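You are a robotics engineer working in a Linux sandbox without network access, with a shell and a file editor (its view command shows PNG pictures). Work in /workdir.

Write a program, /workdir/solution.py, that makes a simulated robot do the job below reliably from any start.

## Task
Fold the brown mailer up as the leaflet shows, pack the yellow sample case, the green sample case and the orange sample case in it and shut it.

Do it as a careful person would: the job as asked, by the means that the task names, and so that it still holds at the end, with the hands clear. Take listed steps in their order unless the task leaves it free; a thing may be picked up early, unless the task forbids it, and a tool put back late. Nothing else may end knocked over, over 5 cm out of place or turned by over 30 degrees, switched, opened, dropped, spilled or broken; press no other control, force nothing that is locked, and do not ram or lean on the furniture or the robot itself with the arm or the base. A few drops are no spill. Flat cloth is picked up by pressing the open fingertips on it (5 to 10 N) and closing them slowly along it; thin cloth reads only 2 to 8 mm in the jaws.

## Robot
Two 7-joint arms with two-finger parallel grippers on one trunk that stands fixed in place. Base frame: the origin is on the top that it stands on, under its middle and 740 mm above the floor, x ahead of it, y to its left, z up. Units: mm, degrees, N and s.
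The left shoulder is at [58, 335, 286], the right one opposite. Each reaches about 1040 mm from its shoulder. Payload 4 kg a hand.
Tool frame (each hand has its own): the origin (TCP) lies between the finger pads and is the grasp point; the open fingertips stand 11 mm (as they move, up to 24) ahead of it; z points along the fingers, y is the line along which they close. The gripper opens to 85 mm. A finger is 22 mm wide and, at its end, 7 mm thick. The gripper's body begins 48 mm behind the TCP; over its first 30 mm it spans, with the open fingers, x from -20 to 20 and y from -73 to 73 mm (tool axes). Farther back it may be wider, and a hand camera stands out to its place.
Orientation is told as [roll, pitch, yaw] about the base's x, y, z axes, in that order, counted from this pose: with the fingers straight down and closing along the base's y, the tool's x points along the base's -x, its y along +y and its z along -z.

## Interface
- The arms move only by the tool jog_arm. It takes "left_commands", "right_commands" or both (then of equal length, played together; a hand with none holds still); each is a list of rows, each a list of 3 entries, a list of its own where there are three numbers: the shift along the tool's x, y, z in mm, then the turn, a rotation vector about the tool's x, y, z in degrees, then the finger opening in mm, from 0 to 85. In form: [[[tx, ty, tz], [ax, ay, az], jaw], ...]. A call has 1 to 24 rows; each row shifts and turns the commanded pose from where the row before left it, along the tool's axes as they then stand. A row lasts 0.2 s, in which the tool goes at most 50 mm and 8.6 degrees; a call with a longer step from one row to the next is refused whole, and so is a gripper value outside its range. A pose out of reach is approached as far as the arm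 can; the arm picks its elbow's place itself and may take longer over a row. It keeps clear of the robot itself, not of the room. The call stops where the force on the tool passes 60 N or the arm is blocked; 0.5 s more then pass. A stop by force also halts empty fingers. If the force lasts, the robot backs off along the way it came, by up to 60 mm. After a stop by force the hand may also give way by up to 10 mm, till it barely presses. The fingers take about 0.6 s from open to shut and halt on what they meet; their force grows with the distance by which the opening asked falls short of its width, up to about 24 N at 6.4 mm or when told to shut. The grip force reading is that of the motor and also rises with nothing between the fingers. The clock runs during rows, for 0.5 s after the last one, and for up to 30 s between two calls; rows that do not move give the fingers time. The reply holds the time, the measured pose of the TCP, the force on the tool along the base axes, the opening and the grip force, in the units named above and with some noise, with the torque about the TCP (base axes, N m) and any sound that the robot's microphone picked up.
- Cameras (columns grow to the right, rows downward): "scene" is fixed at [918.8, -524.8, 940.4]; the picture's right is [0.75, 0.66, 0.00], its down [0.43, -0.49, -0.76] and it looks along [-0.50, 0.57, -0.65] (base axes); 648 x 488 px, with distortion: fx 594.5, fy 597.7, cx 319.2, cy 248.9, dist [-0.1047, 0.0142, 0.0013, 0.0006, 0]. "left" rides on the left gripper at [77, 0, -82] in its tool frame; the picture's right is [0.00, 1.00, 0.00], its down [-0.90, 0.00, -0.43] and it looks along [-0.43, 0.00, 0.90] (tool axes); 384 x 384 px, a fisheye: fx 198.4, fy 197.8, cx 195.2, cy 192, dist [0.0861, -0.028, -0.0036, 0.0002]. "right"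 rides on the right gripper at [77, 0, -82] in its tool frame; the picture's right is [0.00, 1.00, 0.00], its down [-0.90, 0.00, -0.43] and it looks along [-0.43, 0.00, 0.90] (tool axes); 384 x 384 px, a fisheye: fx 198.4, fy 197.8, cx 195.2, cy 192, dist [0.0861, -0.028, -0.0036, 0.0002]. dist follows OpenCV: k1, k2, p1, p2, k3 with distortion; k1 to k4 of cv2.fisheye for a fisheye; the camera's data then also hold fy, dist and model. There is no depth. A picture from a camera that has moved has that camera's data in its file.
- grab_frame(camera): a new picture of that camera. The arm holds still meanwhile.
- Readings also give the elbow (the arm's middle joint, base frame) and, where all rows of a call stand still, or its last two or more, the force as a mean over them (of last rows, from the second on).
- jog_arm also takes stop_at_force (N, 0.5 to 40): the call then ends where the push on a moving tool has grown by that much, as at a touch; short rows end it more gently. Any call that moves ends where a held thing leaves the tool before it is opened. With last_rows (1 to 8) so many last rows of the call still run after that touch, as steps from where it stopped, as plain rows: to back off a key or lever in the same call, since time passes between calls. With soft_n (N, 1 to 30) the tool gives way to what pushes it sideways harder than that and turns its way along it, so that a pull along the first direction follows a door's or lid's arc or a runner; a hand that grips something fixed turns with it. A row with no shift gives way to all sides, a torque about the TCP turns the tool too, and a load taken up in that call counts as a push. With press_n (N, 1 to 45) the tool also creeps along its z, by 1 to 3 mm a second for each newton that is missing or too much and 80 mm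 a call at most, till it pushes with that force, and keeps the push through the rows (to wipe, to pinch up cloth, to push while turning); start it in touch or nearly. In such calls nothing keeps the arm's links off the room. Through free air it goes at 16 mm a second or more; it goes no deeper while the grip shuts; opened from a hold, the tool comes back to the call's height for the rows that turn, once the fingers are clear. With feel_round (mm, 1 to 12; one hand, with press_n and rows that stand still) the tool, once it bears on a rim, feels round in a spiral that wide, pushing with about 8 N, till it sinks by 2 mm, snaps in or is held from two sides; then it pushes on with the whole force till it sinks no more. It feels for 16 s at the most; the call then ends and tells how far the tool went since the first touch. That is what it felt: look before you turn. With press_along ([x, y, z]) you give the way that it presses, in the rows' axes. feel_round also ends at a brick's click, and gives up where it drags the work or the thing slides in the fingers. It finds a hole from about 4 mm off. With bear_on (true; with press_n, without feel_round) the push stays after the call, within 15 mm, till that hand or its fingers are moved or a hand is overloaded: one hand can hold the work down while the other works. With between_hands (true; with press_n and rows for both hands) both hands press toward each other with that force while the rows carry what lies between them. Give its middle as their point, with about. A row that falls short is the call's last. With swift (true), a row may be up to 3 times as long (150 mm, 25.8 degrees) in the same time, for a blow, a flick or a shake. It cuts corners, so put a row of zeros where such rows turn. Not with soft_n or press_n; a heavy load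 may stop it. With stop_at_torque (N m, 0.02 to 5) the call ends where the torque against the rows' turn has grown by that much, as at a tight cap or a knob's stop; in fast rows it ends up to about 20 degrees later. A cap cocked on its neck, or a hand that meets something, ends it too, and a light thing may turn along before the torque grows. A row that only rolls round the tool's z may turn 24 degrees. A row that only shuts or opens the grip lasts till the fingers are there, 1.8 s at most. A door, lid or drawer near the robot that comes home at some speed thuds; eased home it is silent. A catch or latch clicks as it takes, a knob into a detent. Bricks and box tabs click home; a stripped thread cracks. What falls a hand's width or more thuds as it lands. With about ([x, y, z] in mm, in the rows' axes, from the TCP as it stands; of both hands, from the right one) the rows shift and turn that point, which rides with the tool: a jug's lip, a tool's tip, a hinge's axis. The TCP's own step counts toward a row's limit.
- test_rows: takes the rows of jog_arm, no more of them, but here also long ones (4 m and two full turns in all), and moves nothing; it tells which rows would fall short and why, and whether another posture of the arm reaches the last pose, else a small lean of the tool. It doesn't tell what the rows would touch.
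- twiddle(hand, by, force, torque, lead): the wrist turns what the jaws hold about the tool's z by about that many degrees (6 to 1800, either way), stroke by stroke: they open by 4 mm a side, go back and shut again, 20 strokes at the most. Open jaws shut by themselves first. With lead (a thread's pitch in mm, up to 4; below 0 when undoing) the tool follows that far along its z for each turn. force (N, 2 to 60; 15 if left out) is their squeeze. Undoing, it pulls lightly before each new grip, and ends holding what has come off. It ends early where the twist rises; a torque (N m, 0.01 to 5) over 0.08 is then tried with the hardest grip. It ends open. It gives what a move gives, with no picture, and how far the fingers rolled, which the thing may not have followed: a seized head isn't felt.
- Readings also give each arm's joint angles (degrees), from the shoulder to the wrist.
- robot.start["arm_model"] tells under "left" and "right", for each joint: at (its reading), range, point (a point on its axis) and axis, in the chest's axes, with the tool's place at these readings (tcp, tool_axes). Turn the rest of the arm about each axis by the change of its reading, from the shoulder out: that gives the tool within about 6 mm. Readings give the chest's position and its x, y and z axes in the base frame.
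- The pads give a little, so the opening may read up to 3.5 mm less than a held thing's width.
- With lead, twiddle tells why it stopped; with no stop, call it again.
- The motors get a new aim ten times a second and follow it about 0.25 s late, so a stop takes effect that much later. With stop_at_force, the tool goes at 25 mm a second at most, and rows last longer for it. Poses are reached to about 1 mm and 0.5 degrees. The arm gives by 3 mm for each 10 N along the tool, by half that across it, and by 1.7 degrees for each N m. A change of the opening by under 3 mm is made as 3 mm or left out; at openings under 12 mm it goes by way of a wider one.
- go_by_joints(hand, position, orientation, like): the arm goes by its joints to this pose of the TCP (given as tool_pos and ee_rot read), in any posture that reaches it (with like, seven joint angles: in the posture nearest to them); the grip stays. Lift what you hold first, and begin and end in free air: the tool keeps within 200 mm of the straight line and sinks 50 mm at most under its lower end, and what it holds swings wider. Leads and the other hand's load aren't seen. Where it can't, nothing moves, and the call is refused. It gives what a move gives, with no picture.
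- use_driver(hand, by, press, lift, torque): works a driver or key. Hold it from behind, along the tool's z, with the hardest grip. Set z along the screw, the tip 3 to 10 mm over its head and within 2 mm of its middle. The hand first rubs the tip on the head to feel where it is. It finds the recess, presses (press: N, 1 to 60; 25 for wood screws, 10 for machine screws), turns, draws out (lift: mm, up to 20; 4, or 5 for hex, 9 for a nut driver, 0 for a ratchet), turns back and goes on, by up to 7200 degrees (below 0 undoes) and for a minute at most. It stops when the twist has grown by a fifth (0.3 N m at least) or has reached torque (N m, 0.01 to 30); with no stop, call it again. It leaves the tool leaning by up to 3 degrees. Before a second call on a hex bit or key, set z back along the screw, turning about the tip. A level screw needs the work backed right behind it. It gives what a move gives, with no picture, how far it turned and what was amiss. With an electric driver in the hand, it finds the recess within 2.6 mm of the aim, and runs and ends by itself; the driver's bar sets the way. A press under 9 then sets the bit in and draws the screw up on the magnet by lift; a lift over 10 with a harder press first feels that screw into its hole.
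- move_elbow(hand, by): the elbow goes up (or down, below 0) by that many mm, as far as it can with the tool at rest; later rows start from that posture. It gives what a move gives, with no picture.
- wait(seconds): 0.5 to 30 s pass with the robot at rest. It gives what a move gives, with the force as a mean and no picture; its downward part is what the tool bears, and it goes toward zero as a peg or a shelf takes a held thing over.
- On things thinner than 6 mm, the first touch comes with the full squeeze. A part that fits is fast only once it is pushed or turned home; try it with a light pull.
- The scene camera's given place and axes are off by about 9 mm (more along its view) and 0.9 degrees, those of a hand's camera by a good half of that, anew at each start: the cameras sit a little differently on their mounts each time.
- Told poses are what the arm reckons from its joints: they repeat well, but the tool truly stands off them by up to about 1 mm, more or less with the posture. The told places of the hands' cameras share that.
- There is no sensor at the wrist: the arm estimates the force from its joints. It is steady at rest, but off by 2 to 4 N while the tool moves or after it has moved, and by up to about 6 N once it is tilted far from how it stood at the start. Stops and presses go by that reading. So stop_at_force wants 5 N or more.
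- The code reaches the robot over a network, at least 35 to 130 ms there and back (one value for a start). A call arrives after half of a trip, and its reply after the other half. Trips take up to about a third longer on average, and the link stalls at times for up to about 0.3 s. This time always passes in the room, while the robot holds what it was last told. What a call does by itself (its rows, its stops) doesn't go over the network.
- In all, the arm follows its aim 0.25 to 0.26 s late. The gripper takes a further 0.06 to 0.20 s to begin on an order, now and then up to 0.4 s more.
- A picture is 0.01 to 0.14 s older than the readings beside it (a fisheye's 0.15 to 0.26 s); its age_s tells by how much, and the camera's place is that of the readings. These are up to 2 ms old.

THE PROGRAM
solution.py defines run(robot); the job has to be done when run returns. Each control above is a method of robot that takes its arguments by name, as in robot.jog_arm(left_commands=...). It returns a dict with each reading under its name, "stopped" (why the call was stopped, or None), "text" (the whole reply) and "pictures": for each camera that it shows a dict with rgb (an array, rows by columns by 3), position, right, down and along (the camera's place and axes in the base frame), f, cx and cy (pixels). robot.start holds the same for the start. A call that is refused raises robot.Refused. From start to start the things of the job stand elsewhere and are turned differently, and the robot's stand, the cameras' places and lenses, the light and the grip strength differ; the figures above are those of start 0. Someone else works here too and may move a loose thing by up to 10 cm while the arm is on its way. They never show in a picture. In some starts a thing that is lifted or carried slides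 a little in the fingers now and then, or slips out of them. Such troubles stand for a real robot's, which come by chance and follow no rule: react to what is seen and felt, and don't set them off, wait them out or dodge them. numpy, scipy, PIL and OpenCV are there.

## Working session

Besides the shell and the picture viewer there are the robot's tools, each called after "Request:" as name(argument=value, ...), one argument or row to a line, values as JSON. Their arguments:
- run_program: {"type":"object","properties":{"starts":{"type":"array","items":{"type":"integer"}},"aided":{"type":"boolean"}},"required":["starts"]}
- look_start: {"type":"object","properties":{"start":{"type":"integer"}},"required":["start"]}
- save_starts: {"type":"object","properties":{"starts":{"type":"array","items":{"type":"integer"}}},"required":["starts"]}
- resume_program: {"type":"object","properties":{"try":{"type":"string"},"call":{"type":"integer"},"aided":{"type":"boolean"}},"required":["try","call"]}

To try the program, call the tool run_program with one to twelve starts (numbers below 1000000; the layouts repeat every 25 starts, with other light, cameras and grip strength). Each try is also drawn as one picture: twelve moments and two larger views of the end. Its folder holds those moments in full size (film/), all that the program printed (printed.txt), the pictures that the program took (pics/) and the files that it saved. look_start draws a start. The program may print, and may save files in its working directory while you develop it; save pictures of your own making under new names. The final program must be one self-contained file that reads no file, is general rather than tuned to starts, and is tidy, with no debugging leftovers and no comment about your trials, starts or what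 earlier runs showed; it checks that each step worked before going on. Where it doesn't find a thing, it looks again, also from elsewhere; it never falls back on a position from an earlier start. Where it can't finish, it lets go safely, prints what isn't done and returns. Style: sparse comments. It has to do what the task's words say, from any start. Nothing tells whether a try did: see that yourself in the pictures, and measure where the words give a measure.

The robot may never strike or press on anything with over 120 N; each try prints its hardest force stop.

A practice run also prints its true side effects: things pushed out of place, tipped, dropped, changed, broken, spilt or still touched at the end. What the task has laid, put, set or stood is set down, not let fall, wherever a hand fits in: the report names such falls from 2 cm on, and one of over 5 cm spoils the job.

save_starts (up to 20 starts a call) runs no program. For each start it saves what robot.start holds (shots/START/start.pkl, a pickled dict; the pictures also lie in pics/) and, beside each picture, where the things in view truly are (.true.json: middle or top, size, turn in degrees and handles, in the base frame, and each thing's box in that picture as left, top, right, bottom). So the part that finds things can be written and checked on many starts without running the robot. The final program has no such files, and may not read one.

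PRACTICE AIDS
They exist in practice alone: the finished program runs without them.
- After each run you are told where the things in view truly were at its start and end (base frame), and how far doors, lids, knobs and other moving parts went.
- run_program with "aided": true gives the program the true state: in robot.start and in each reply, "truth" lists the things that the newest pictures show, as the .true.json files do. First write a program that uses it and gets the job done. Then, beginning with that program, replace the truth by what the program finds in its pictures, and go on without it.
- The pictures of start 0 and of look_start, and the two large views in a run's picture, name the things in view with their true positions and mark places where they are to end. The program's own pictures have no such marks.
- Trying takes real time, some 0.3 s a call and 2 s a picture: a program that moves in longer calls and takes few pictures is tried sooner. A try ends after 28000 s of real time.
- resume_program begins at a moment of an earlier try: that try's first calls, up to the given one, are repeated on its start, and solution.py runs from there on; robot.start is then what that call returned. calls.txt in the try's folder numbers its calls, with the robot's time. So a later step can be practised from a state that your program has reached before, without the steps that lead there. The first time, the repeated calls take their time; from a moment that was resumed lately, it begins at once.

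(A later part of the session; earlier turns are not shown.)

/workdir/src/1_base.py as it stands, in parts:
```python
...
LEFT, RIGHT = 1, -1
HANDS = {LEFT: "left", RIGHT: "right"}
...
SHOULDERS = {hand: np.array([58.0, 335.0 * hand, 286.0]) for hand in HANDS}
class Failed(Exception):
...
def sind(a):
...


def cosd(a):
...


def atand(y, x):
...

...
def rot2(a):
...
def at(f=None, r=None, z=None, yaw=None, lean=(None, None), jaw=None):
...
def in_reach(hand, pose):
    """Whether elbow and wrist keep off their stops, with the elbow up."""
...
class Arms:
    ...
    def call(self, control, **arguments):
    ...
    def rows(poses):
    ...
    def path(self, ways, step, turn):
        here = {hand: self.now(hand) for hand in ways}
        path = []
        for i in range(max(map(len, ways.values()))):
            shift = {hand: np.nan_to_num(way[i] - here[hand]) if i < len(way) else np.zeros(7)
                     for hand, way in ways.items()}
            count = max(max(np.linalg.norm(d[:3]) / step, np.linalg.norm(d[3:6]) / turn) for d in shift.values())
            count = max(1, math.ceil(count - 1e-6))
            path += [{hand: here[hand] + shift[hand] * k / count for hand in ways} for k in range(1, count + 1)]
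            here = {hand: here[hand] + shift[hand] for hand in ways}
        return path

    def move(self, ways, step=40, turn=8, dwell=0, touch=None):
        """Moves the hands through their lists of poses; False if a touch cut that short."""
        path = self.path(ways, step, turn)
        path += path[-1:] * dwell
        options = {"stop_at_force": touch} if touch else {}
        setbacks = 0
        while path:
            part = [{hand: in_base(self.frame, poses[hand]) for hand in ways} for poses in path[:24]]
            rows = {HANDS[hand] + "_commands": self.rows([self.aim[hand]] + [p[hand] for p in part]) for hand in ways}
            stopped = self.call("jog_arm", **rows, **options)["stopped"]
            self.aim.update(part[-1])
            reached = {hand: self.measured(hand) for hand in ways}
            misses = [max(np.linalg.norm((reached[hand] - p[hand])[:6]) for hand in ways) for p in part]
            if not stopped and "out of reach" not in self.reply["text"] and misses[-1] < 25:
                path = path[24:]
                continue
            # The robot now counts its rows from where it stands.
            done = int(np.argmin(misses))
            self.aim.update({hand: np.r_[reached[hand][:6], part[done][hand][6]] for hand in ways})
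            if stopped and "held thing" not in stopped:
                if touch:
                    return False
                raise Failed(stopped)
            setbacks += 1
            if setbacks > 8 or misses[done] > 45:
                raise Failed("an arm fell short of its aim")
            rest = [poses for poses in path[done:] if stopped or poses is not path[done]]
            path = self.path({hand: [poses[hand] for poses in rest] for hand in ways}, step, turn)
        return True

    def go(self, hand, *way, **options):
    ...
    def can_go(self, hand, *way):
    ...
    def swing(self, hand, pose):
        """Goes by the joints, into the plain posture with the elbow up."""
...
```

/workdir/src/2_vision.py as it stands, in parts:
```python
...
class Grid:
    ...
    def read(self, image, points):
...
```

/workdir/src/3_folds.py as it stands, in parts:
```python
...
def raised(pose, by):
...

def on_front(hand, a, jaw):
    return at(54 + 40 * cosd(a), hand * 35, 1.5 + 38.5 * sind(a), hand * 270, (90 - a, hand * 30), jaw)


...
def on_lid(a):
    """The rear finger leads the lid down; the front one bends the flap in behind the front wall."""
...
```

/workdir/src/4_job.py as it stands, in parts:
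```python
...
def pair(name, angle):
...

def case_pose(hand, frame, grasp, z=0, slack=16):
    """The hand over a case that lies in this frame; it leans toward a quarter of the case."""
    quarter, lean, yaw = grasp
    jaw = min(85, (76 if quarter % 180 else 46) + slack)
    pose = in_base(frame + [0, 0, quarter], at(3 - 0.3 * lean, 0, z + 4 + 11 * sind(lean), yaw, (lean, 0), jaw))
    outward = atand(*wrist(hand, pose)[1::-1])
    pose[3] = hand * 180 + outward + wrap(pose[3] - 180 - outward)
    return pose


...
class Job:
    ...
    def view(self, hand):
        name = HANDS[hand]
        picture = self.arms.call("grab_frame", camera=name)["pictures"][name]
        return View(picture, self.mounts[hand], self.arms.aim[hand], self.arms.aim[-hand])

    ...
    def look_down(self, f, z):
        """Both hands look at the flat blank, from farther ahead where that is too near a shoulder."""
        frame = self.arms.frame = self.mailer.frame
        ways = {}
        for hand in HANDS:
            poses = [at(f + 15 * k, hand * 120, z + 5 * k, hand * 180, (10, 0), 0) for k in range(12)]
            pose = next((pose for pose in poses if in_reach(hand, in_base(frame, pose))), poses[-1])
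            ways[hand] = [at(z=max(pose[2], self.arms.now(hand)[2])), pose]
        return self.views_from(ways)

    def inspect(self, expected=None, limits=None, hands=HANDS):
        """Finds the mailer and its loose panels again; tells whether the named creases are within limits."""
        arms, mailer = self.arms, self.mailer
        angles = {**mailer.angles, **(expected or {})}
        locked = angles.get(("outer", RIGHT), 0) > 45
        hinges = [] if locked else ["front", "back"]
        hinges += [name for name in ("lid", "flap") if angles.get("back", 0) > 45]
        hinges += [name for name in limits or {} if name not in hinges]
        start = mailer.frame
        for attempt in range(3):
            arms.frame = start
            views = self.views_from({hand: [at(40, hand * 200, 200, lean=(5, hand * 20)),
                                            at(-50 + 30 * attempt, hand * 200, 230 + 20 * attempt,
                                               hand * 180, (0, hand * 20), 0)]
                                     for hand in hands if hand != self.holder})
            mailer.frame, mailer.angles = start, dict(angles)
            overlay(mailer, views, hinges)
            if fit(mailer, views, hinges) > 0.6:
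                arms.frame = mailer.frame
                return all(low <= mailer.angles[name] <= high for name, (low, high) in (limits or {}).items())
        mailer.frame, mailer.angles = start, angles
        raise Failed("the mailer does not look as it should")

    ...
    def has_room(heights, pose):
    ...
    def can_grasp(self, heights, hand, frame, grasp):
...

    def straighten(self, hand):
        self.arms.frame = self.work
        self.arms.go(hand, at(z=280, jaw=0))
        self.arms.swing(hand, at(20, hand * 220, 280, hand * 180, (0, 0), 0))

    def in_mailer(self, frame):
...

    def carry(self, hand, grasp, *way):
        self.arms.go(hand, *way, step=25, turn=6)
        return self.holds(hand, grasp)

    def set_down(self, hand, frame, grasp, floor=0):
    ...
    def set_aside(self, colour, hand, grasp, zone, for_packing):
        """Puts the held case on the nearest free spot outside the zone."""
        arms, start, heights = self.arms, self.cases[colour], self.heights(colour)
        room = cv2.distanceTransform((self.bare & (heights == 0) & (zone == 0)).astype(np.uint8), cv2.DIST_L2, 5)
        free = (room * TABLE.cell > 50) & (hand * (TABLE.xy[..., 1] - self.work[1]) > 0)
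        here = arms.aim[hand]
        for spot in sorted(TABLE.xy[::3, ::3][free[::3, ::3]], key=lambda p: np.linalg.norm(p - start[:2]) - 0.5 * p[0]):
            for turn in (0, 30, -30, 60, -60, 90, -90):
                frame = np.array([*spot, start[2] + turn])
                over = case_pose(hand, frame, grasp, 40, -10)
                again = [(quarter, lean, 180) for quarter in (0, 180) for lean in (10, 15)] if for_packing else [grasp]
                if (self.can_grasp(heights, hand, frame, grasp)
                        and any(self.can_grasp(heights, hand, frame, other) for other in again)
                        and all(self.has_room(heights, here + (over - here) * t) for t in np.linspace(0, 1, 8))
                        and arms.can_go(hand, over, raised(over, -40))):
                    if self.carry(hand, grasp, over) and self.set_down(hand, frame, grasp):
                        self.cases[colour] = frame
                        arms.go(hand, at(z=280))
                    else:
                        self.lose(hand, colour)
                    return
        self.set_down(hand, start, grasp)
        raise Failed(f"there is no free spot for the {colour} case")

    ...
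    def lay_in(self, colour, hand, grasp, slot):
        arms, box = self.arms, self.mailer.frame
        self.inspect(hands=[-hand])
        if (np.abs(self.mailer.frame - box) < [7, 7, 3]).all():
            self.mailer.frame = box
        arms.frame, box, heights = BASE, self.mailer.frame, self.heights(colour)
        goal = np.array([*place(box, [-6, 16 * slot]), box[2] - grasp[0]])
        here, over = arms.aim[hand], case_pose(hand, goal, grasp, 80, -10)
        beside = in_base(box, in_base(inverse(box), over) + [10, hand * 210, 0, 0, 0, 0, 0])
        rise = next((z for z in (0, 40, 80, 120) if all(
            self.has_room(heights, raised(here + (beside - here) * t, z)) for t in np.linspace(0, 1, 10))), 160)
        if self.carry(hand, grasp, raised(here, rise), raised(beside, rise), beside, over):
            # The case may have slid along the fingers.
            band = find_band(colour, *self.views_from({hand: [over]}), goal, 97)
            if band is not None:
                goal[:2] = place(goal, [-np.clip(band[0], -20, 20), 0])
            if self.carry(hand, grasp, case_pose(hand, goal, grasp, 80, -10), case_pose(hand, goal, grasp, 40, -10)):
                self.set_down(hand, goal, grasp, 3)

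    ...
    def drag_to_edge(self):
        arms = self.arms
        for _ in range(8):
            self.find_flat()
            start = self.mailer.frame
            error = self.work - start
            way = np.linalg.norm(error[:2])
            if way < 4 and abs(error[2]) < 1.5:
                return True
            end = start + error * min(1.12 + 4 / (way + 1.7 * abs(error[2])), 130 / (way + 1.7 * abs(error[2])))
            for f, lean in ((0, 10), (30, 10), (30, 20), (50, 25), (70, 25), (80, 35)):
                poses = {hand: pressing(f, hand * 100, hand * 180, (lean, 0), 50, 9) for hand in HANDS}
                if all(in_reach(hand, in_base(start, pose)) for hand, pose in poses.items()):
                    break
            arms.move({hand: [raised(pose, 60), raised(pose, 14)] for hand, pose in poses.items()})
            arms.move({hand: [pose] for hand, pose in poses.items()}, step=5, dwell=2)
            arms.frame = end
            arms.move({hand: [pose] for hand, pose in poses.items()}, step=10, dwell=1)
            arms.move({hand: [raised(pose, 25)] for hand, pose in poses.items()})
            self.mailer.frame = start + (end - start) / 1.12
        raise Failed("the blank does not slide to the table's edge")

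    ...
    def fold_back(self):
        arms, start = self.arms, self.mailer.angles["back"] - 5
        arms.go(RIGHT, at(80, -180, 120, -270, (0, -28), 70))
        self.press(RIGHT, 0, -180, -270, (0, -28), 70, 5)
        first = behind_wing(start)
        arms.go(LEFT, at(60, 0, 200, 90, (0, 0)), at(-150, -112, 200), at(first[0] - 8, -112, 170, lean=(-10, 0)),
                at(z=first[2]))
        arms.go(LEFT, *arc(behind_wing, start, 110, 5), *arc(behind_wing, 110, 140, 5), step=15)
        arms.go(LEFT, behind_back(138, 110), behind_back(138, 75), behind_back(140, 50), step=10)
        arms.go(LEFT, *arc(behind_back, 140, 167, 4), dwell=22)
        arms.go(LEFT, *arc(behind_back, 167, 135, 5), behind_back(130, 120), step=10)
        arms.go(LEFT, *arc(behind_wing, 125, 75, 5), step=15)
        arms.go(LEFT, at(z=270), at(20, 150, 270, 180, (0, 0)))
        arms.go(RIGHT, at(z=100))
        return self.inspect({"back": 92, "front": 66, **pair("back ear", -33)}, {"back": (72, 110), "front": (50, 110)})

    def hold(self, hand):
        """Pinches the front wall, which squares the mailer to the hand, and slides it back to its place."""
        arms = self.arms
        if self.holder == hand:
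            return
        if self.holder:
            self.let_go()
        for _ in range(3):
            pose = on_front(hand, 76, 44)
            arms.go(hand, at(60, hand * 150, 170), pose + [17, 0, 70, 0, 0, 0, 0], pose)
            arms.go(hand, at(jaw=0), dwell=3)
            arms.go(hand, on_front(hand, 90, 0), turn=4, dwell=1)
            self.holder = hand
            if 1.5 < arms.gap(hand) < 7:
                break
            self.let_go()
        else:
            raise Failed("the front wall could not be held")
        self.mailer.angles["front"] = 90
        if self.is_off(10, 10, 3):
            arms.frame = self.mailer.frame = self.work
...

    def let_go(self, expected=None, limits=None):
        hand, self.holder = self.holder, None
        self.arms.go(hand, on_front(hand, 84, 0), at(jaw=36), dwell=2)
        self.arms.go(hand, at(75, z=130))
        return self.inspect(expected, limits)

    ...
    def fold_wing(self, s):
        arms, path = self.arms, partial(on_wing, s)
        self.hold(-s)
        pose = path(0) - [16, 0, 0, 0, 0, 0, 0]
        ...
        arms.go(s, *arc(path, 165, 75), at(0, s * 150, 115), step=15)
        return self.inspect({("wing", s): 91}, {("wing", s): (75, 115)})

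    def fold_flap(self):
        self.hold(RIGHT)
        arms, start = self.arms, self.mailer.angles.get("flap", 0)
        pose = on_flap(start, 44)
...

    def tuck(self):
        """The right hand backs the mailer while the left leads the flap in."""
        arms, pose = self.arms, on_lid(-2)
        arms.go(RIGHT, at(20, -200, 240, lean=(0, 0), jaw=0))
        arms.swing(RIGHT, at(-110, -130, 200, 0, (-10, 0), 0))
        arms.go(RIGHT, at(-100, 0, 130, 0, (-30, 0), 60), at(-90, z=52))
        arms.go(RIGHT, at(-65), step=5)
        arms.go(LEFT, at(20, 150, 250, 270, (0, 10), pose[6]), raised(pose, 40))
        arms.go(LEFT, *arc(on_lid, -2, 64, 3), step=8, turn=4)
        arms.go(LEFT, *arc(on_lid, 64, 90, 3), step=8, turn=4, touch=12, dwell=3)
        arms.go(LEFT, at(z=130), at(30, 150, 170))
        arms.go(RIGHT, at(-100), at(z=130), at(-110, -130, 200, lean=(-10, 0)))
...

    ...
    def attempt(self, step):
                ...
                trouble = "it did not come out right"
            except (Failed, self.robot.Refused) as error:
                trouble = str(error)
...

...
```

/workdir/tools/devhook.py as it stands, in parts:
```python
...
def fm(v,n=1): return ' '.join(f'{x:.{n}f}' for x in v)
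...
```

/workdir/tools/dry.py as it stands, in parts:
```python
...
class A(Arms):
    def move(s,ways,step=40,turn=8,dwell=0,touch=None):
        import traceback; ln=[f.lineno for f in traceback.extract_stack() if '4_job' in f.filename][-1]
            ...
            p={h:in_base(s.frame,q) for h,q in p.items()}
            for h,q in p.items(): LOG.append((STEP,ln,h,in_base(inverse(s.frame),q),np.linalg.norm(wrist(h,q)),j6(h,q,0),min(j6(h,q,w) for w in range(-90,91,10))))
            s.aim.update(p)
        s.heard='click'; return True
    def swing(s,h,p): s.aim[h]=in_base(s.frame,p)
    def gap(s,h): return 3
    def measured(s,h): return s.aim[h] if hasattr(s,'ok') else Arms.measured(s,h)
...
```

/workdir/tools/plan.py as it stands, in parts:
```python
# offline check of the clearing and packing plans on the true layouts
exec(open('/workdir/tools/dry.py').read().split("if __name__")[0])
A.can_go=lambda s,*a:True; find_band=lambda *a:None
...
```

View /workdir/runs/048_start39/film/05_211s.png

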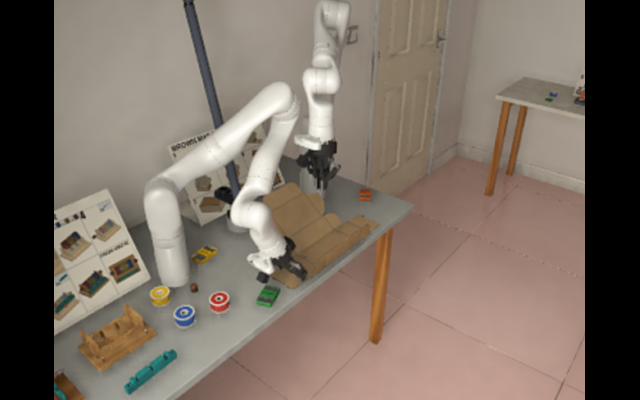

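```bash
cd /workdir; cp -r src src_bak048; python3 - <<'E'
import re
def sub(f,a,b,n=1):
    s=open(f).read(); assert s.count(a)>=1,(f,a); assert n is None or s.count(a)==n,(f,a,s.count(a)); open(f,'w').write(s.replace(a,b))
B,J,F='src/1_base.py','src/4_job.py','src/3_folds.py'
sub(B,"""            count = max(max(np.linalg.norm(d[:3]) / step, np.linalg.norm(d[3:6]) / turn) for d in shift.values())
""","""            count = max(max(math.hypot(*d[:3]) / step, (abs(d[3]) + math.hypot(*d[4:6])) / turn) for d in shift.values())
""")
sub(B,"def move(self, ways, step=40, turn=8,","def move(self, ways, step=33, turn=8.5,")
sub(J,"""self.arms.call("grab_frame", camera=name)""","""self.robot.grab_frame(camera=name)""")
# routes
sub(J,"""    def carry(self, hand, grasp, *way):""","""    def route(self, heights, hand, goal, rises=(0,)):
        \"\"\"A way to this pose that keeps in reach and over all else, if need be by bowing round the shoulder.\"\"\"
        here = self.arms.aim[hand]
        outward = atand(*((here + goal)[:2] / 2 - SHOULDERS[hand][:2])[::-1])
        for rise, bow in product(rises, (0, 50, 100)):
            way = [here + (goal - here) * t + np.r_[rot2(outward) @ [bow * sind(180 * t), 0], rise, 0, 0, 0, 0]
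                   for t in np.linspace(0, 1, 10)]
            if all(in_reach(hand, pose) and self.has_room(heights, pose) for pose in way[1:]):
                return way + [goal]
        return None

    def carry(self, hand, grasp, *way):""")
sub(J,"""        here = arms.aim[hand]
        for spot in sorted(""","""        for spot in sorted(""")
sub(J,"""                if (self.can_grasp(heights, hand, frame, grasp)
                        and any(self.can_grasp(heights, hand, frame, other) for other in again)
                        and all(self.has_room(heights, here + (over - here) * t) for t in np.linspace(0, 1, 8))
                        and arms.can_go(hand, over, raised(over, -40))):
                    if self.carry(hand, grasp, over) and self.set_down(hand, frame, grasp):
""","""                way = (self.can_grasp(heights, hand, frame, grasp)
                       and any(self.can_grasp(heights, hand, frame, other) for other in again)
                       and self.route(heights, hand, over))
                if way and arms.can_go(hand, *way, raised(over, -40)):
                    if self.carry(hand, grasp, *way) and self.set_down(hand, frame, grasp):
""")
sub(J,"""        here, over = arms.aim[hand], case_pose(hand, goal, grasp, 80, -10)
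""","""        over = case_pose(hand, goal, grasp, 80, -10)
""")
sub(J,"""        rise = next((z for z in (0, 40, 80, 120) if all(
            self.has_room(heights, raised(here + (beside - here) * t, z)) for t in np.linspace(0, 1, 10))), 160)
        if self.carry(hand, grasp, raised(here, rise), raised(beside, rise), beside, over):
""","""        way = self.route(heights, hand, beside, (0, 40, 80, 120, 160))
        if not way:
            raise Failed(f"there is no way to the mailer for the {colour} case")
        if self.carry(hand, grasp, *way, over):
""")
# drag
sub(J,"(lean, 0), 50, 9) for hand","(lean, 0), 50, 6) for hand")
sub(J,"""            arms.move({hand: [pose] for hand, pose in poses.items()}, step=10, dwell=1)
            arms.move({hand: [raised(pose, 25)] for hand, pose in poses.items()})
            self.mailer.frame = start + (end - start) / 1.12
""","""            arms.move({hand: [pose] for hand, pose in poses.items()}, step=7, dwell=1)
            arms.move({hand: [raised(pose, 25)] for hand, pose in poses.items()})
            self.mailer.frame = start + (end - start) / 1.12
""")
sub(J,"""        arms, start = self.arms, self.mailer.angles["back"] - 5
""","""        arms, start = self.arms, self.mailer.angles["back"] - 5
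        self.straighten(*HANDS)
""")
sub(J,"""    def straighten(self, hand):
        self.arms.frame = self.work
        self.arms.go(hand, at(z=280, jaw=0))
        self.arms.swing(hand, at(20, hand * 220, 280, hand * 180, (0, 0), 0))
""","""    def straighten(self, *hands):
        arms = self.arms
        arms.frame = self.work
        for hand in hands:
            arms.go(hand, at(z=280, jaw=0))
            arms.swing(hand, at(20, hand * 220, 280, hand * 180, (0, 0), 0))
        arms.frame = self.mailer.frame
""")
sub(J,"""                    for hand in HANDS:
                        self.straighten(hand)
""","""                    self.straighten(*HANDS)
""")
# hold
sub(F,"""def on_front(hand, a, jaw):
    return at(54 + 40 * cosd(a), hand * 35,""","""def on_front(hand, r, a, jaw):
    return at(54 + 40 * cosd(a), hand * r,""")
sub(J,"    def hold(self, hand):","    def hold(self, hand, r=35):")
sub(J,"pose = on_front(hand, 76, 44)","pose = on_front(hand, r, 90 if self.mailer.angles.get((\"outer\", RIGHT), 0) > 45 else 76, 44)")
sub(J,"on_front(hand, 90, 0)","on_front(hand, r, 90, 0)",2)
sub(J,"""        self.arms.go(hand, on_front(hand, 84, 0), at(jaw=36), dwell=2)
""","""        if not self.is_locked(self.mailer.angles):
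            self.arms.go(hand, on_front(hand, 35, 84, 0))
        self.arms.go(hand, at(jaw=36), dwell=2)
""")
sub(J,"""90 if self.mailer.angles.get(("outer", RIGHT), 0) > 45 else 76""","""90 if is_locked(self.mailer.angles) else 76""")
sub(J,"self.is_locked(","is_locked(")
sub(J,"""        locked = angles.get(("outer", RIGHT), 0) > 45
        hinges = [] if locked else""","""        hinges = [] if is_locked(angles) else""")
sub(J,"""def case_pose(""","""def is_locked(angles):
    return angles.get(("outer", RIGHT), 0) > 45


def case_pose(""")
sub(J,"""        arms, path = self.arms, partial(on_wing, s)
        self.hold(-s)""","""        arms, path = self.arms, partial(on_wing, s)
        self.hold(-s, 0)""")
sub(J,"{(\"wing\", s): (75, 115)}","{(\"wing\", s): (83, 115)}")
sub(J,"""        self.hold(RIGHT)
        arms, start""","""        self.hold(RIGHT, 0)
        arms, start""")
sub(J,"""        arms, pose = self.arms, on_lid(-2)
""","""        arms, pose = self.arms, on_lid(-2)
        if self.mailer.angles["lid"] > 25:
            raise Failed("the lid is stuck half shut")
        self.inspect(limits=pair("wing", (83, 115)))
        slack = [s for s in HANDS if self.mailer.angles["wing", s] < 83]
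        if (slack or self.mailer.angles["flap"] < 35) and not (all(map(self.fold_wing, slack)) and self.fold_flap()):
            return False
""")
sub(J,"arms.go(LEFT, at(z=130), at(30, 150, 170))","arms.go(LEFT, at(z=230), at(30, 200))")
sub(J,"""            except (Failed, self.robot.Refused) as error:""","""            except Exception as error:""")
s=open('tools/dry.py').read().replace("step=40,turn=8,","step=33,turn=8.5,").replace("""            s.aim.update(p)
""","""            for h,q in p.items():
                (t,w,_),=s.rows([s.aim[h],q])
                if np.linalg.norm(t)>49.5 or np.linalg.norm(w)>8.55: print('ROW',STEP,ln,fm(t),fm(w))
            s.aim.update(p)
"""); open('tools/dry.py','w').write(s)
E
python3 tools/dry.py; time python3 tools/plan.py
```

```text
0 y0=520 y (159 -75 76)(0,10,180) o (317 378 -11)(0,10,180) | y (175 -150 76)(0,10,180) g (65 -137 -60)(90,20,180) g (100 -120 -90)(180,10,180) o (340 405 -11)(0,10,180)
1 y0=520 | y (228 -212 -42)(0,25,180) g (39 -207 -167)(180,45,180) g (115 -165 -107)(180,15,180) o (286 411 166)(180,10,180)
2 y0=520 | y (156 -222 -132)(180,25,180) g (56 -155 -75)(90,30,180) g (115 -150 -75)(180,15,180) o (220 407 52)(0,20,180)
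3 y0=520 | y (246 -316 -110)(180,25,180) g (94 -225 -66)(90,35,180) g (175 -195 -126)(180,15,180) o (174 334 27)(0,30,180)
4 y0=520 | y (248 -192 -116)(180,10,180) g (138 -145 48)(0,10,180) o (218 409 -126)(180,20,180)
5 y0=520 | y (300 -273 -11)(0,10,180) g (68 -224 120)(270,40,180) g (145 -180 60)(0,15,180) o (155 286 87)(180,40,180) o (175 180 87)(180,15,180)
6 y0=520 | y (303 -204 -20)(0,10,180) g (92 -230 34)(0,35,180) g (145 -180 64)(0,15,180) o (193 459 65)(0,15,180)
7 y0=485 | y (79 -123 1)(0,25,180) g (149 -209 148)(270,20,180) g (190 -195 88)(0,15,180) o (297 413 151)(180,10,180)
8 y0=520 | y (275 -212 -83)(180,10,180) g g g (61 -173 -110)(180,20,180) o (265 447 -80)(180,10,180)
9 y0=520 y (270 -182 123)(0,10,180) | y (280 -210 93)(0,10,180) g (109 -219 -23)(90,30,180) g (175 -195 37)(0,15,180) o (198 424 -14)(0,25,180)
10 y0=520 y (220 -147 41)(0,10,180) | y (220 -180 41)(0,10,180) g (67 -172 -61)(90,30,180) g (100 -150 -91)(180,15,180) o (240 465 148)(180,15,180)
11 y0=520 | y (263 -202 -118)(180,10,180) g (76 -169 -139)(180,25,180) o (252 428 8)(0,10,180)
12 y0=520 | y (246 -252 54)(0,15,180) g (23 -168 -62)(90,35,180) g (100 -150 -92)(180,15,180) o (179 393 128)(270,25,180) o (235 390 38)(0,15,180)
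13 y0=520 o (326 311 -48)(0,10,180) | y (323 -291 141)(180,10,180) g (181 -290 -118)(180,30,180) o (340 390 -48)(0,10,180)
14 y0=520 g (335 -124 111)(0,10,180) | y y y (109 -178 -82)(180,20,180) g (340 -210 111)(0,10,180) o (221 451 124)(180,35,180) o (235 450 154)(180,15,180)
15 y0=520 o (240 292 -107)(90,15,180) | y (282 -253 -178)(180,10,180) g g g (83 -94 -20)(0,35,180) g (100 -90 10)(0,10,180) o (295 390 -107)(180,10,180)
16 y0=520 | y (255 -215 -144)(180,10,180) g (106 -217 77)(0,30,180) o (209 365 147)(180,25,180)
17 y0=520 | y (155 -253 94)(0,35,180) y (205 -225 64)(0,15,180) g (54 -159 21)(0,30,180) o (205 449 -3)(90,20,180) o (220 435 -3)(0,15,180)
18 y0=520 o (326 329 -90)(0,10,180) | y (319 -342 -31)(0,10,180) g (45 -206 39)(0,35,180) g (115 -165 69)(0,15,180) o (340 390 -90)(0,10,180)
19 y0=520 | y (180 -294 15)(0,25,180) g (68 -193 -164)(180,35,180) g (115 -165 -104)(180,15,180) o (191 365 26)(0,25,180)
20 y0=520 o (236 372 131)(180,25,180) | y (148 -203 30)(0,20,180) g (255 -175 -49)(0,10,180) o (250 405 131)(180,20,180)
22 y0=520 | y (207 -273 -35)(0,30,180) g (118 -183 -175)(180,30,180) o (173 348 93)(270,30,180) o (235 375 33)(0,15,180)
23 y0=520 | y (236 -192 -99)(180,10,180) g g g (64 -195 -167)(180,40,180) g (115 -165 -107)(180,15,180) o (187 450 -70)(180,30,180)
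24 y0=520 o (325 333 -153)(180,10,180) | y (226 -257 -42)(0,25,180) g (101 -221 -89)(180,30,180) o (340 390 -153)(180,10,180)Traceback (most recent call last):
  File "/workdir/tools/dry.py", line 35, in <module>
    f()
    ~^^
  File "/workdir/src/4_job.py", line 600, in tuck
    if self.mailer.angles["lid"] > 25:
       ~~~~~~~~~~~~~~~~~~^^^^^^^
KeyError: 'lid'

real	0m53.666s
user	1m43.084s
sys	0m1.239s
```

```bash
cd /workdir; sed -i 's/if self.mailer.angles\["lid"\] > 25:/if self.mailer.angles.get("lid", 0) > 25:/' src/4_job.py; python3 tools/dry.py && python3 tools/build.py quiet
```

```text
(457, 1) loosen the back crea 165 35 30 180 45 0 0 d 555-703 j6 up 112 best 111
(472, 1) fold the front wall 165 35 30 180 45 0 0 d 483-703 j6 up 112 best 111
(580, -1) fold the right wing 0 -190 150 -270 16 -35 0 d 262-380 j6 up 58 best 47
(589, 1) bend the flap -54 131 230 90 0 75 44 d 256-348 j6 up 81 best 57
(590, 1) bend the flap -54 61 211 90 0 75 0 d 257-257 j6 up 74 best 28
(591, 1) bend the flap -13 61 165 171 24 88 0 d 257-392 j6 up 91 best 53
```

Request:
run_program(
  starts=[26,65,70,67,73,63,68,60,69,62,53,56],
  aided=true,
)

```text
start 26: the program ran to its end; ended at 805 s after 365 calls; force stops 0; side effects: none; picture: runs/049_start26/film.png
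truly, at the start (base frame, mm): brown mailer middle [213.0, 90.0, 2.0], turned 123.0 degrees; yellow sample case middle [228.0, -212.0, 9.0], turned -42.0 degrees; brown mailer inside top [210.0, 88.0, 3.0], turned 123.0 degrees; green sample case middle [39.0, -207.0, 9.0], turned -167.0 degrees; orange sample case middle [286.0, 411.0, 9.0], turned 166.0 degrees; brown mailer left inner wall middle [321.0, -77.0, 2.0], turned to 0.0 degrees (shut 90.0, open 0.0); brown mailer left wall top middle [302.0, -48.0, 2.0], turned to 0.0 degrees (shut 90.0, open 0.0); brown mailer left front ear middle [348.0, 36.0, 2.0], turned to -0.0 degrees (shut 90.0, open 0.0); brown mailer left outer wall middle [284.0, -19.0, 2.0], turned to -0.0 degrees (shut 90.0, open 0.0); brown mailer left back ear middle [207.0, -55.0, 2.0], turned to 0.0 degrees (shut 90.0, open 0.0); brown mailer front wall middle [285.0, 136.0, 2.0], turned to 0.0 degrees (shut 90.0, open 0.0); brown mailer right front ear middle [220.0, 236.0, 2.0], turned to -0.0 degrees (shut 90.0, open 0.0); red cord reel middle [260.0, -325.0, 15.0], turned 90.0 degrees; brown mailer left lid wing middle [130.0, -94.0, 2.0], turned to 0.0 degrees (shut 90.0, open 0.0); brown mailer right outer wall middle [143.0, 200.0, 2.0], turned to -0.0 degrees (shut 90.0, open 0.0); brown mailer back wall middle [141.0, 44.0, 2.0], turned to -0.0 degrees (shut 90.0, open 0.0)
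truly, at the end (base frame, mm): brown mailer left wall top middle [341.0, -3.0, 65.0], turned to 84.2 degrees (shut 90.0, open 0.0); brown mailer right wall top middle [336.0, 188.0, 65.0], turned to 86.8 degrees (shut 90.0, open 0.0); brown mailer left outer wall middle [341.0, -6.0, 33.0], turned to 89.6 degrees (shut 90.0, open 0.0); brown mailer left lid wing middle [339.0, 6.0, 39.0], turned to 91.2 degrees (shut 90.0, open 0.0); brown mailer right outer wall middle [336.0, 191.0, 33.0], turned to 89.6 degrees (shut 90.0, open 0.0); brown mailer right lid wing middle [335.0, 178.0, 39.0], turned to 92.6 degrees (shut 90.0, open 0.0); brown mailer left inner wall middle [341.0, 1.0, 34.0], turned to 95.1 degrees (shut 90.0, open 0.0); brown mailer right inner wall middle [336.0, 184.0, 34.0], turned to 92.6 degrees (shut 90.0, open 0.0); brown mailer lid middle [338.0, 92.0, 62.0], turned to 91.2 degrees (shut 90.0, open 0.0); brown mailer back wall middle [285.0, 91.0, 33.0], turned to 91.2 degrees (shut 90.0, open 0.0); red cord reel middle [260.0, -325.0, 15.0], turned 90.0 degrees; brown mailer front wall middle [393.0, 94.0, 33.0], turned to 89.2 degrees (shut 90.0, open 0.0); rod knob middle [150.0, -330.0, 11.0], turned -90.0 degrees; blue cord reel middle [230.0, -425.0, 15.0], turned 90.0 degrees; yellow cord reel middle [110.0, -420.0, 15.0], turned 90.0 degrees
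truly, parts that move: brown mailer left inner wall turns from 90 (shut) to 0 (open) degrees: 0 at the start, 0 to 108.8 on the way, 95.1 at the end; brown mailer left wall top turns from 90 (shut) to 0 (open) degrees: 0 at the start, -0.4 to 98.3 on the way, 84.2 at the end; brown mailer left front ear turns from 90 (shut) to 0 (open) degrees: -0 at the start, -14.2 to 157.1 on the way, 89.5 at the end; brown mailer left outer wall turns from 90 (shut) to 0 (open) degrees: -0 at the start, -0 to 90.4 on the way, 89.6 at the end; brown mailer left back ear turns from 90 (shut) to 0 (open) degrees: 0 at the start, -70 to 157.9 on the way, 89.5 at the end; brown mailer front wall turns from 90 (shut) to 0 (open) degrees: 0 at the start, 0 to 141.8 on the way, 89.2 at the end; brown mailer right front ear turns from 90 (shut) to 0 (open) degrees: -0 at the start, -14.2 to 159 on the way, 89.5 at the end; brown mailer left lid wing turns from 90 (shut) to 0 (open) degrees: 0 at the start, 0 to 157.9 on the way, 91.2 at the end
DONE

start 65: the program ran to its end; ended at 688 s after 331 calls; force stops 0; side effects: case orange on the floor; case orange was dropped, not set down; picture: runs/049_start65/film.png
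truly, at the start (base frame, mm): brown mailer middle [222.0, 9.0, 2.0], turned 64.0 degrees; yellow sample case middle [282.0, -253.0, 9.0], turned -178.0 degrees; brown mailer inside top [218.0, 11.0, 3.0], turned 64.0 degrees; green sample case middle [17.0, -118.0, 9.0], turned -20.0 degrees; orange sample case middle [240.0, 292.0, 9.0], turned -107.0 degrees; brown mailer right front ear middle [349.0, 79.0, 2.0], turned to -0.0 degrees (shut 90.0, open 0.0); brown mailer right inner wall middle [309.0, 188.0, 2.0], turned to 0.0 degrees (shut 90.0, open 0.0); brown mailer right wall top middle [294.0, 157.0, 2.0], turned to 0.0 degrees (shut 90.0, open 0.0); brown mailer right outer wall middle [279.0, 126.0, 2.0], turned to -0.0 degrees (shut 90.0, open 0.0); brown mailer left front ear middle [245.0, -134.0, 2.0], turned to -0.0 degrees (shut 90.0, open 0.0); brown mailer front wall middle [298.0, -28.0, 2.0], turned to 0.0 degrees (shut 90.0, open 0.0); brown mailer right back ear middle [198.0, 153.0, 2.0], turned to 0.0 degrees (shut 90.0, open 0.0); brown mailer left outer wall middle [165.0, -108.0, 2.0], turned to -0.0 degrees (shut 90.0, open 0.0); brown mailer left wall top middle [149.0, -139.0, 2.0], turned to 0.0 degrees (shut 90.0, open 0.0); red cord reel middle [260.0, -425.0, 15.0], turned 90.0 degrees; brown mailer left inner wall middle [134.0, -170.0, 2.0], turned to 0.0 degrees (shut 90.0, open 0.0)
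truly, at the end (base frame, mm): brown mailer middle [330.0, 88.0, 2.0], turned 90.0 degrees; yellow sample case middle [324.0, 145.0, 12.0], turned -176.0 degrees; brown mailer inside top [326.0, 88.0, 3.0], turned 90.0 degrees; green sample case middle [322.0, 28.0, 12.0], turned -4.0 degrees; orange sample case middle [47.0, 671.0, -731.0], turned 125.0 degrees; brown mailer right lid wing middle [277.0, 198.0, 117.0], turned to 0.1 degrees (shut 90.0, open 0.0); brown mailer left lid wing middle [278.0, -23.0, 117.0], turned to 0.1 degrees (shut 90.0, open 0.0); brown mailer tuck flap middle [279.0, 87.0, 197.0], turned to -0.0 degrees (shut 90.0, open 0.0); brown mailer right wall top middle [329.0, 183.0, 65.0], turned to 84.3 degrees (shut 90.0, open 0.0); brown mailer left wall top middle [330.0, -8.0, 65.0], turned to 82.7 degrees (shut 90.0, open 0.0); brown mailer lid middle [277.0, 87.0, 117.0], turned to 0.8 degrees (shut 90.0, open 0.0); brown mailer right outer wall middle [329.0, 186.0, 33.0], turned to 89.6 degrees (shut 90.0, open 0.0); brown mailer left outer wall middle [330.0, -11.0, 33.0], turned to 89.6 degrees (shut 90.0, open 0.0); brown mailer right inner wall middle [329.0, 179.0, 34.0], turned to 95.0 degrees (shut 90.0, open 0.0); brown mailer left inner wall middle [330.0, -4.0, 34.0], turned to 96.6 degrees (shut 90.0, open 0.0); brown mailer right front ear middle [359.0, 183.0, 32.0], turned to 89.5 degrees (shut 90.0, open 0.0)
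truly, parts that move: brown mailer right front ear turns from 90 (shut) to 0 (open) degrees: -0 at the start, -15 to 158.8 on the way, 89.5 at the end; brown mailer right inner wall turns from 90 (shut) to 0 (open) degrees: 0 at the start, 0 to 109.6 on the way, 95 at the end; brown mailer right wall top turns from 90 (shut) to 0 (open) degrees: 0 at the start, 0 to 98.5 on the way, 84.3 at the end; brown mailer right outer wall turns from 90 (shut) to 0 (open) degrees: -0 at the start, -0 to 90.2 on the way, 89.6 at the end; brown mailer left front ear turns from 90 (shut) to 0 (open) degrees: -0 at the start, -15 to 156.8 on the way, 89.5 at the end; brown mailer front wall turns from 90 (shut) to 0 (open) degrees: 0 at the start, 0 to 142.2 on the way, 90.2 at the end; brown mailer right back ear turns from 90 (shut) to 0 (open) degrees: 0 at the start, -68.8 to 165.7 on the way, 89.5 at the end; brown mailer left outer wall turns from 90 (shut) to 0 (open) degrees: -0 at the start, -0 to 90.4 on the way, 89.6 at the end
  ! pack the orange case call 307: Failed('there is no room to take the orange case')
  ! pack the orange case call 316: Failed('there is no room to take the orange case')
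  ! pack the orange case call 327: Failed('there is no room to take the orange case')
GAVE UP 13 pack the orange case there is no room to take the orange case

start 70: the program ran to its end; ended at 752 s after 338 calls; force stops 0; side effects: none; picture: runs/049_start70/film.png
truly, at the start (base frame, mm): brown mailer middle [269.0, 109.0, 2.0], turned 118.0 degrees; yellow sample case middle [148.0, -203.0, 9.0], turned 30.0 degrees; brown mailer inside top [265.0, 107.0, 3.0], turned 118.0 degrees; green sample case middle [255.0, -175.0, 9.0], turned -49.0 degrees; orange sample case middle [236.0, 372.0, 9.0], turned 131.0 degrees; brown mailer left inner wall middle [362.0, -67.0, 2.0], turned to 0.0 degrees (shut 90.0, open 0.0); brown mailer left wall top middle [346.0, -36.0, 2.0], turned to 0.0 degrees (shut 90.0, open 0.0); brown mailer left outer wall middle [330.0, -6.0, 2.0], turned to -0.0 degrees (shut 90.0, open 0.0); brown mailer right front ear middle [287.0, 254.0, 2.0], turned to -0.0 degrees (shut 90.0, open 0.0); brown mailer left back ear middle [250.0, -35.0, 2.0], turned to 0.0 degrees (shut 90.0, open 0.0); brown mailer left front ear middle [399.0, 44.0, 2.0], turned to -0.0 degrees (shut 90.0, open 0.0); brown mailer front wall middle [344.0, 149.0, 2.0], turned to 0.0 degrees (shut 90.0, open 0.0); brown mailer left lid wing middle [170.0, -68.0, 2.0], turned to 0.0 degrees (shut 90.0, open 0.0); brown mailer right outer wall middle [208.0, 224.0, 2.0], turned to -0.0 degrees (shut 90.0, open 0.0); brown mailer right wall top middle [191.0, 255.0, 2.0], turned to 0.0 degrees (shut 90.0, open 0.0); brown mailer right inner wall middle [175.0, 285.0, 2.0], turned to 0.0 degrees (shut 90.0, open 0.0)
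truly, at the end (base frame, mm): brown mailer left wall top middle [341.0, -3.0, 65.0], turned to 82.7 degrees (shut 90.0, open 0.0); brown mailer right wall top middle [338.0, 187.0, 65.0], turned to 86.1 degrees (shut 90.0, open 0.0); brown mailer left outer wall middle [341.0, -6.0, 33.0], turned to 89.6 degrees (shut 90.0, open 0.0); brown mailer left lid wing middle [340.0, 6.0, 39.0], turned to 92.1 degrees (shut 90.0, open 0.0); brown mailer right outer wall middle [338.0, 191.0, 33.0], turned to 89.6 degrees (shut 90.0, open 0.0); brown mailer right lid wing middle [337.0, 177.0, 39.0], turned to 94.0 degrees (shut 90.0, open 0.0); brown mailer left inner wall middle [341.0, 1.0, 34.0], turned to 96.6 degrees (shut 90.0, open 0.0); brown mailer right inner wall middle [338.0, 183.0, 34.0], turned to 93.2 degrees (shut 90.0, open 0.0); brown mailer lid middle [339.0, 92.0, 63.0], turned to 90.9 degrees (shut 90.0, open 0.0); brown mailer back wall middle [286.0, 91.0, 33.0], turned to 91.2 degrees (shut 90.0, open 0.0); red cord reel middle [260.0, -325.0, 15.0], turned 90.0 degrees; brown mailer front wall middle [394.0, 93.0, 33.0], turned to 89.2 degrees (shut 90.0, open 0.0); rod knob middle [150.0, -330.0, 11.0], turned -90.0 degrees; blue cord reel middle [230.0, -425.0, 15.0], turned 90.0 degrees; yellow cord reel middle [110.0, -420.0, 15.0], turned 90.0 degrees
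truly, parts that move: brown mailer left inner wall turns from 90 (shut) to 0 (open) degrees: 0 at the start, 0 to 109.2 on the way, 96.6 at the end; brown mailer left wall top turns from 90 (shut) to 0 (open) degrees: 0 at the start, -0.4 to 98.3 on the way, 82.7 at the end; brown mailer left outer wall turns from 90 (shut) to 0 (open) degrees: -0 at the start, -0 to 90.4 on the way, 89.6 at the end; brown mailer right front ear turns from 90 (shut) to 0 (open) degrees: -0 at the start, -15.7 to 153.4 on the way, 89.5 at the end; brown mailer left back ear turns from 90 (shut) to 0 (open) degrees: 0 at the start, -69.3 to 154.9 on the way, 89.5 at the end; brown mailer left front ear turns from 90 (shut) to 0 (open) degrees: -0 at the start, -15.7 to 159.3 on the way, 89.5 at the end; brown mailer front wall turns from 90 (shut) to 0 (open) degrees: 0 at the start, 0 to 142.2 on the way, 89.2 at the end; brown mailer left lid wing turns from 90 (shut) to 0 (open) degrees: 0 at the start, 0 to 158.8 on the way, 92.1 at the end
DONE

start 67: the program ran to its end; ended at 770 s after 342 calls; force stops 0; side effects: none; picture: runs/049_start67/film.png
truly, at the start (base frame, mm): brown mailer middle [231.0, 149.0, 2.0], turned 76.0 degrees; yellow sample case middle [155.0, -253.0, 9.0], turned 94.0 degrees; brown mailer inside top [227.0, 150.0, 3.0], turned 76.0 degrees; green sample case middle [54.0, -159.0, 9.0], turned 21.0 degrees; orange sample case middle [205.0, 449.0, 9.0], turned -3.0 degrees; brown mailer left front ear middle [284.0, 14.0, 2.0], turned to -0.0 degrees (shut 90.0, open 0.0); brown mailer front wall middle [314.0, 129.0, 2.0], turned to 0.0 degrees (shut 90.0, open 0.0); brown mailer left outer wall middle [200.0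, 23.0, 2.0], turned to -0.0 degrees (shut 90.0, open 0.0); brown mailer left wall top middle [192.0, -11.0, 2.0], turned to 0.0 degrees (shut 90.0, open 0.0); brown mailer right inner wall middle [278.0, 343.0, 2.0], turned to 0.0 degrees (shut 90.0, open 0.0); brown mailer right front ear middle [341.0, 245.0, 2.0], turned to -0.0 degrees (shut 90.0, open 0.0); brown mailer left inner wall middle [184.0, -44.0, 2.0], turned to 0.0 degrees (shut 90.0, open 0.0); brown mailer right wall top middle [270.0, 309.0, 2.0], turned to 0.0 degrees (shut 90.0, open 0.0); brown mailer left back ear middle [121.0, 54.0, 2.0], turned to 0.0 degrees (shut 90.0, open 0.0); brown mailer right outer wall middle [262.0, 276.0, 2.0], turned to -0.0 degrees (shut 90.0, open 0.0); brown mailer back wall middle [148.0, 169.0, 2.0], turned to -0.0 degrees (shut 90.0, open 0.0)
truly, at the end (base frame, mm): brown mailer middle [345.0, 93.0, 2.0], turned 89.0 degrees; brown mailer left wall top middle [343.0, -3.0, 65.0], turned to 81.9 degrees (shut 90.0, open 0.0); brown mailer right wall top middle [348.0, 188.0, 65.0], turned to 86.2 degrees (shut 90.0, open 0.0); brown mailer left lid wing middle [342.0, 6.0, 40.0], turned to 92.0 degrees (shut 90.0, open 0.0); brown mailer left outer wall middle [343.0, -6.0, 33.0], turned to 89.6 degrees (shut 90.0, open 0.0); brown mailer right outer wall middle [348.0, 191.0, 33.0], turned to 89.6 degrees (shut 90.0, open 0.0); brown mailer right lid wing middle [347.0, 177.0, 40.0], turned to 96.3 degrees (shut 90.0, open 0.0); brown mailer left inner wall middle [343.0, 1.0, 35.0], turned to 97.4 degrees (shut 90.0, open 0.0); brown mailer right inner wall middle [348.0, 184.0, 34.0], turned to 93.1 degrees (shut 90.0, open 0.0); brown mailer lid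 middle [345.0, 93.0, 63.0], turned to 90.4 degrees (shut 90.0, open 0.0); brown mailer back wall middle [292.0, 94.0, 33.0], turned to 91.2 degrees (shut 90.0, open 0.0); red cord reel middle [260.0, -325.0, 15.0], turned 90.0 degrees; brown mailer tuck flap middle [397.0, 91.0, 34.0], turned to 89.2 degrees (shut 90.0, open 0.0); brown mailer front wall middle [400.0, 91.0, 33.0], turned to 89.2 degrees (shut 90.0, open 0.0); rod knob middle [150.0, -330.0, 11.0], turned -90.0 degrees; blue cord reel middle [230.0, -425.0, 15.0], turned 90.0 degrees
truly, parts that move: brown mailer left front ear turns from 90 (shut) to 0 (open) degrees: -0 at the start, -15.8 to 160.3 on the way, 89.5 at the end; brown mailer front wall turns from 90 (shut) to 0 (open) degrees: 0 at the start, 0 to 142.2 on the way, 89.2 at the end; brown mailer left outer wall turns from 90 (shut) to 0 (open) degrees: -0 at the start, -0 to 90.4 on the way, 89.6 at the end; brown mailer left wall top turns from 90 (shut) to 0 (open) degrees: 0 at the start, -0.4 to 98.9 on the way, 81.9 at the end; brown mailer right inner wall turns from 90 (shut) to 0 (open) degrees: 0 at the start, 0 to 109.8 on the way, 93.1 at the end; brown mailer right front ear turns from 90 (shut) to 0 (open) degrees: -0 at the start, -15.8 to 154.1 on the way, 89.5 at the end; brown mailer left inner wall turns from 90 (shut) to 0 (open) degrees: 0 at the start, 0 to 108.1 on the way, 97.4 at the end; brown mailer right wall top turns from 90 (shut) to 0 (open) degrees: 0 at the start, 0 to 98.6 on the way, 86.2 at the end
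DONE

start 73: the program ran to its end; ended at 493 s after 207 calls; force stops 0; side effects: none; picture: runs/049_start73/film.png
truly, at the start (base frame, mm): brown mailer middle [228.0, 137.0, 2.0], turned 78.0 degrees; yellow sample case middle [236.0, -192.0, 9.0], turned -99.0 degrees; brown mailer inside top [224.0, 138.0, 3.0], turned 78.0 degrees; green sample case middle [-2.0, -219.0, 9.0], turned -167.0 degrees; orange sample case middle [187.0, 450.0, 9.0], turned -70.0 degrees; brown mailer left front ear middle [286.0, 4.0, 2.0], turned to -0.0 degrees (shut 90.0, open 0.0); brown mailer front wall middle [311.0, 120.0, 2.0], turned to 0.0 degrees (shut 90.0, open 0.0); brown mailer left outer wall middle [201.0, 10.0, 2.0], turned to -0.0 degrees (shut 90.0, open 0.0); brown mailer left wall top middle [194.0, -24.0, 2.0], turned to 0.0 degrees (shut 90.0, open 0.0); brown mailer left inner wall middle [187.0, -57.0, 2.0], turned to 0.0 degrees (shut 90.0, open 0.0); brown mailer right inner wall middle [269.0, 332.0, 2.0], turned to 0.0 degrees (shut 90.0, open 0.0); brown mailer right front ear middle [335.0, 236.0, 2.0], turned to -0.0 degrees (shut 90.0, open 0.0); brown mailer right wall top middle [262.0, 299.0, 2.0], turned to 0.0 degrees (shut 90.0, open 0.0); brown mailer left back ear middle [121.0, 38.0, 2.0], turned to 0.0 degrees (shut 90.0, open 0.0); brown mailer back wall middle [144.0, 155.0, 2.0], turned to -0.0 degrees (shut 90.0, open 0.0); brown mailer right outer wall middle [255.0, 265.0, 2.0], turned to -0.0 degrees (shut 90.0, open 0.0)
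truly, at the end (base frame, mm): brown mailer middle [333.0, 92.0, 2.0], turned 91.0 degrees; yellow sample case middle [304.0, -219.0, 9.0], turned -104.0 degrees; brown mailer inside top [329.0, 92.0, 3.0], turned 91.0 degrees; green sample case middle [-2.0, -219.0, 9.0], turned -167.0 degrees; orange sample case middle [187.0, 450.0, 9.0], turned -70.0 degrees; brown mailer right lid wing middle [277.0, 201.0, 117.0], turned to 0.1 degrees (shut 90.0, open 0.0); brown mailer left lid wing middle [279.0, -19.0, 117.0], turned to 0.2 degrees (shut 90.0, open 0.0); brown mailer tuck flap middle [279.0, 91.0, 197.0], turned to -0.0 degrees (shut 90.0, open 0.0); brown mailer right wall top middle [332.0, 187.0, 65.0], turned to 86.0 degrees (shut 90.0, open 0.0); brown mailer left wall top middle [334.0, -4.0, 65.0], turned to 81.0 degrees (shut 90.0, open 0.0); brown mailer lid middle [278.0, 91.0, 117.0], turned to 0.9 degrees (shut 90.0, open 0.0); brown mailer right outer wall middle [332.0, 190.0, 33.0], turned to 89.6 degrees (shut 90.0, open 0.0); brown mailer left outer wall middle [334.0, -7.0, 33.0], turned to 89.6 degrees (shut 90.0, open 0.0); brown mailer left inner wall middle [334.0, 0.0, 35.0], turned to 98.3 degrees (shut 90.0, open 0.0); brown mailer right inner wall middle [332.0, 183.0, 34.0], turned to 93.3 degrees (shut 90.0, open 0.0); brown mailer right front ear middle [362.0, 187.0, 32.0], turned to 89.5 degrees (shut 90.0, open 0.0)
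truly, parts that move: brown mailer left front ear turns from 90 (shut) to 0 (open) degrees: -0 at the start, -12.9 to 158.9 on the way, 89.5 at the end; brown mailer front wall turns from 90 (shut) to 0 (open) degrees: 0 at the start, 0 to 141.2 on the way, 90.1 at the end; brown mailer left outer wall turns from 90 (shut) to 0 (open) degrees: -0 at the start, -0 to 90.2 on the way, 89.6 at the end; brown mailer left wall top turns from 90 (shut) to 0 (open) degrees: 0 at the start, -0.4 to 98.6 on the way, 81 at the end; brown mailer left inner wall turns from 90 (shut) to 0 (open) degrees: 0 at the start, 0 to 108.9 on the way, 98.3 at the end; brown mailer right inner wall turns from 90 (shut) to 0 (open) degrees: 0 at the start, 0 to 108.4 on the way, 93.3 at the end; brown mailer right front ear turns from 90 (shut) to 0 (open) degrees: -0 at the start, -12.9 to 156.9 on the way, 89.5 at the end; brown mailer right wall top turns from 90 (shut) to 0 (open) degrees: 0 at the start, 0 to 98.3 on the way, 86 at the end
  ! pack the yellow case call 183: Failed('there is no room to take the yellow case')
  ! pack the yellow case call 192: Failed('there is no room to take the yellow case')
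  ! pack the yellow case call 203: Failed('there is no room to take the yellow case')
GAVE UP 11 pack the yellow case there is no room to take the yellow case

start 63: the program ran to its end; ended at 618 s after 294 calls; force stops 0; side effects: case orange on the floor; case orange was dropped, not set down; picture: runs/049_start63/film.png
truly, at the start (base frame, mm): brown mailer middle [194.0, 11.0, 2.0], turned 102.0 degrees; yellow sample case middle [323.0, -291.0, 9.0], turned 141.0 degrees; brown mailer inside top [190.0, 11.0, 3.0], turned 102.0 degrees; green sample case middle [181.0, -290.0, 9.0], turned -118.0 degrees; orange sample case middle [326.0, 311.0, 9.0], turned -48.0 degrees; red cord reel middle [260.0, -425.0, 15.0], turned 90.0 degrees; brown mailer front wall middle [277.0, 30.0, 2.0], turned to 0.0 degrees (shut 90.0, open 0.0); brown mailer right front ear middle [250.0, 145.0, 2.0], turned to -0.0 degrees (shut 90.0, open 0.0); brown mailer left front ear middle [301.0, -87.0, 2.0], turned to -0.0 degrees (shut 90.0, open 0.0); brown mailer left inner wall middle [236.0, -183.0, 2.0], turned to 0.0 degrees (shut 90.0, open 0.0); blue cord reel middle [230.0, -525.0, 15.0], turned 90.0 degrees; brown mailer left wall top middle [229.0, -150.0, 2.0], turned to 0.0 degrees (shut 90.0, open 0.0); rod knob middle [150.0, -430.0, 11.0], turned -90.0 degrees; brown mailer right outer wall middle [166.0, 138.0, 2.0], turned to -0.0 degrees (shut 90.0, open 0.0); brown mailer left outer wall middle [221.0, -116.0, 2.0], turned to -0.0 degrees (shut 90.0, open 0.0); brown mailer right wall top middle [158.0, 173.0, 2.0], turned to 0.0 degrees (shut 90.0, open 0.0)
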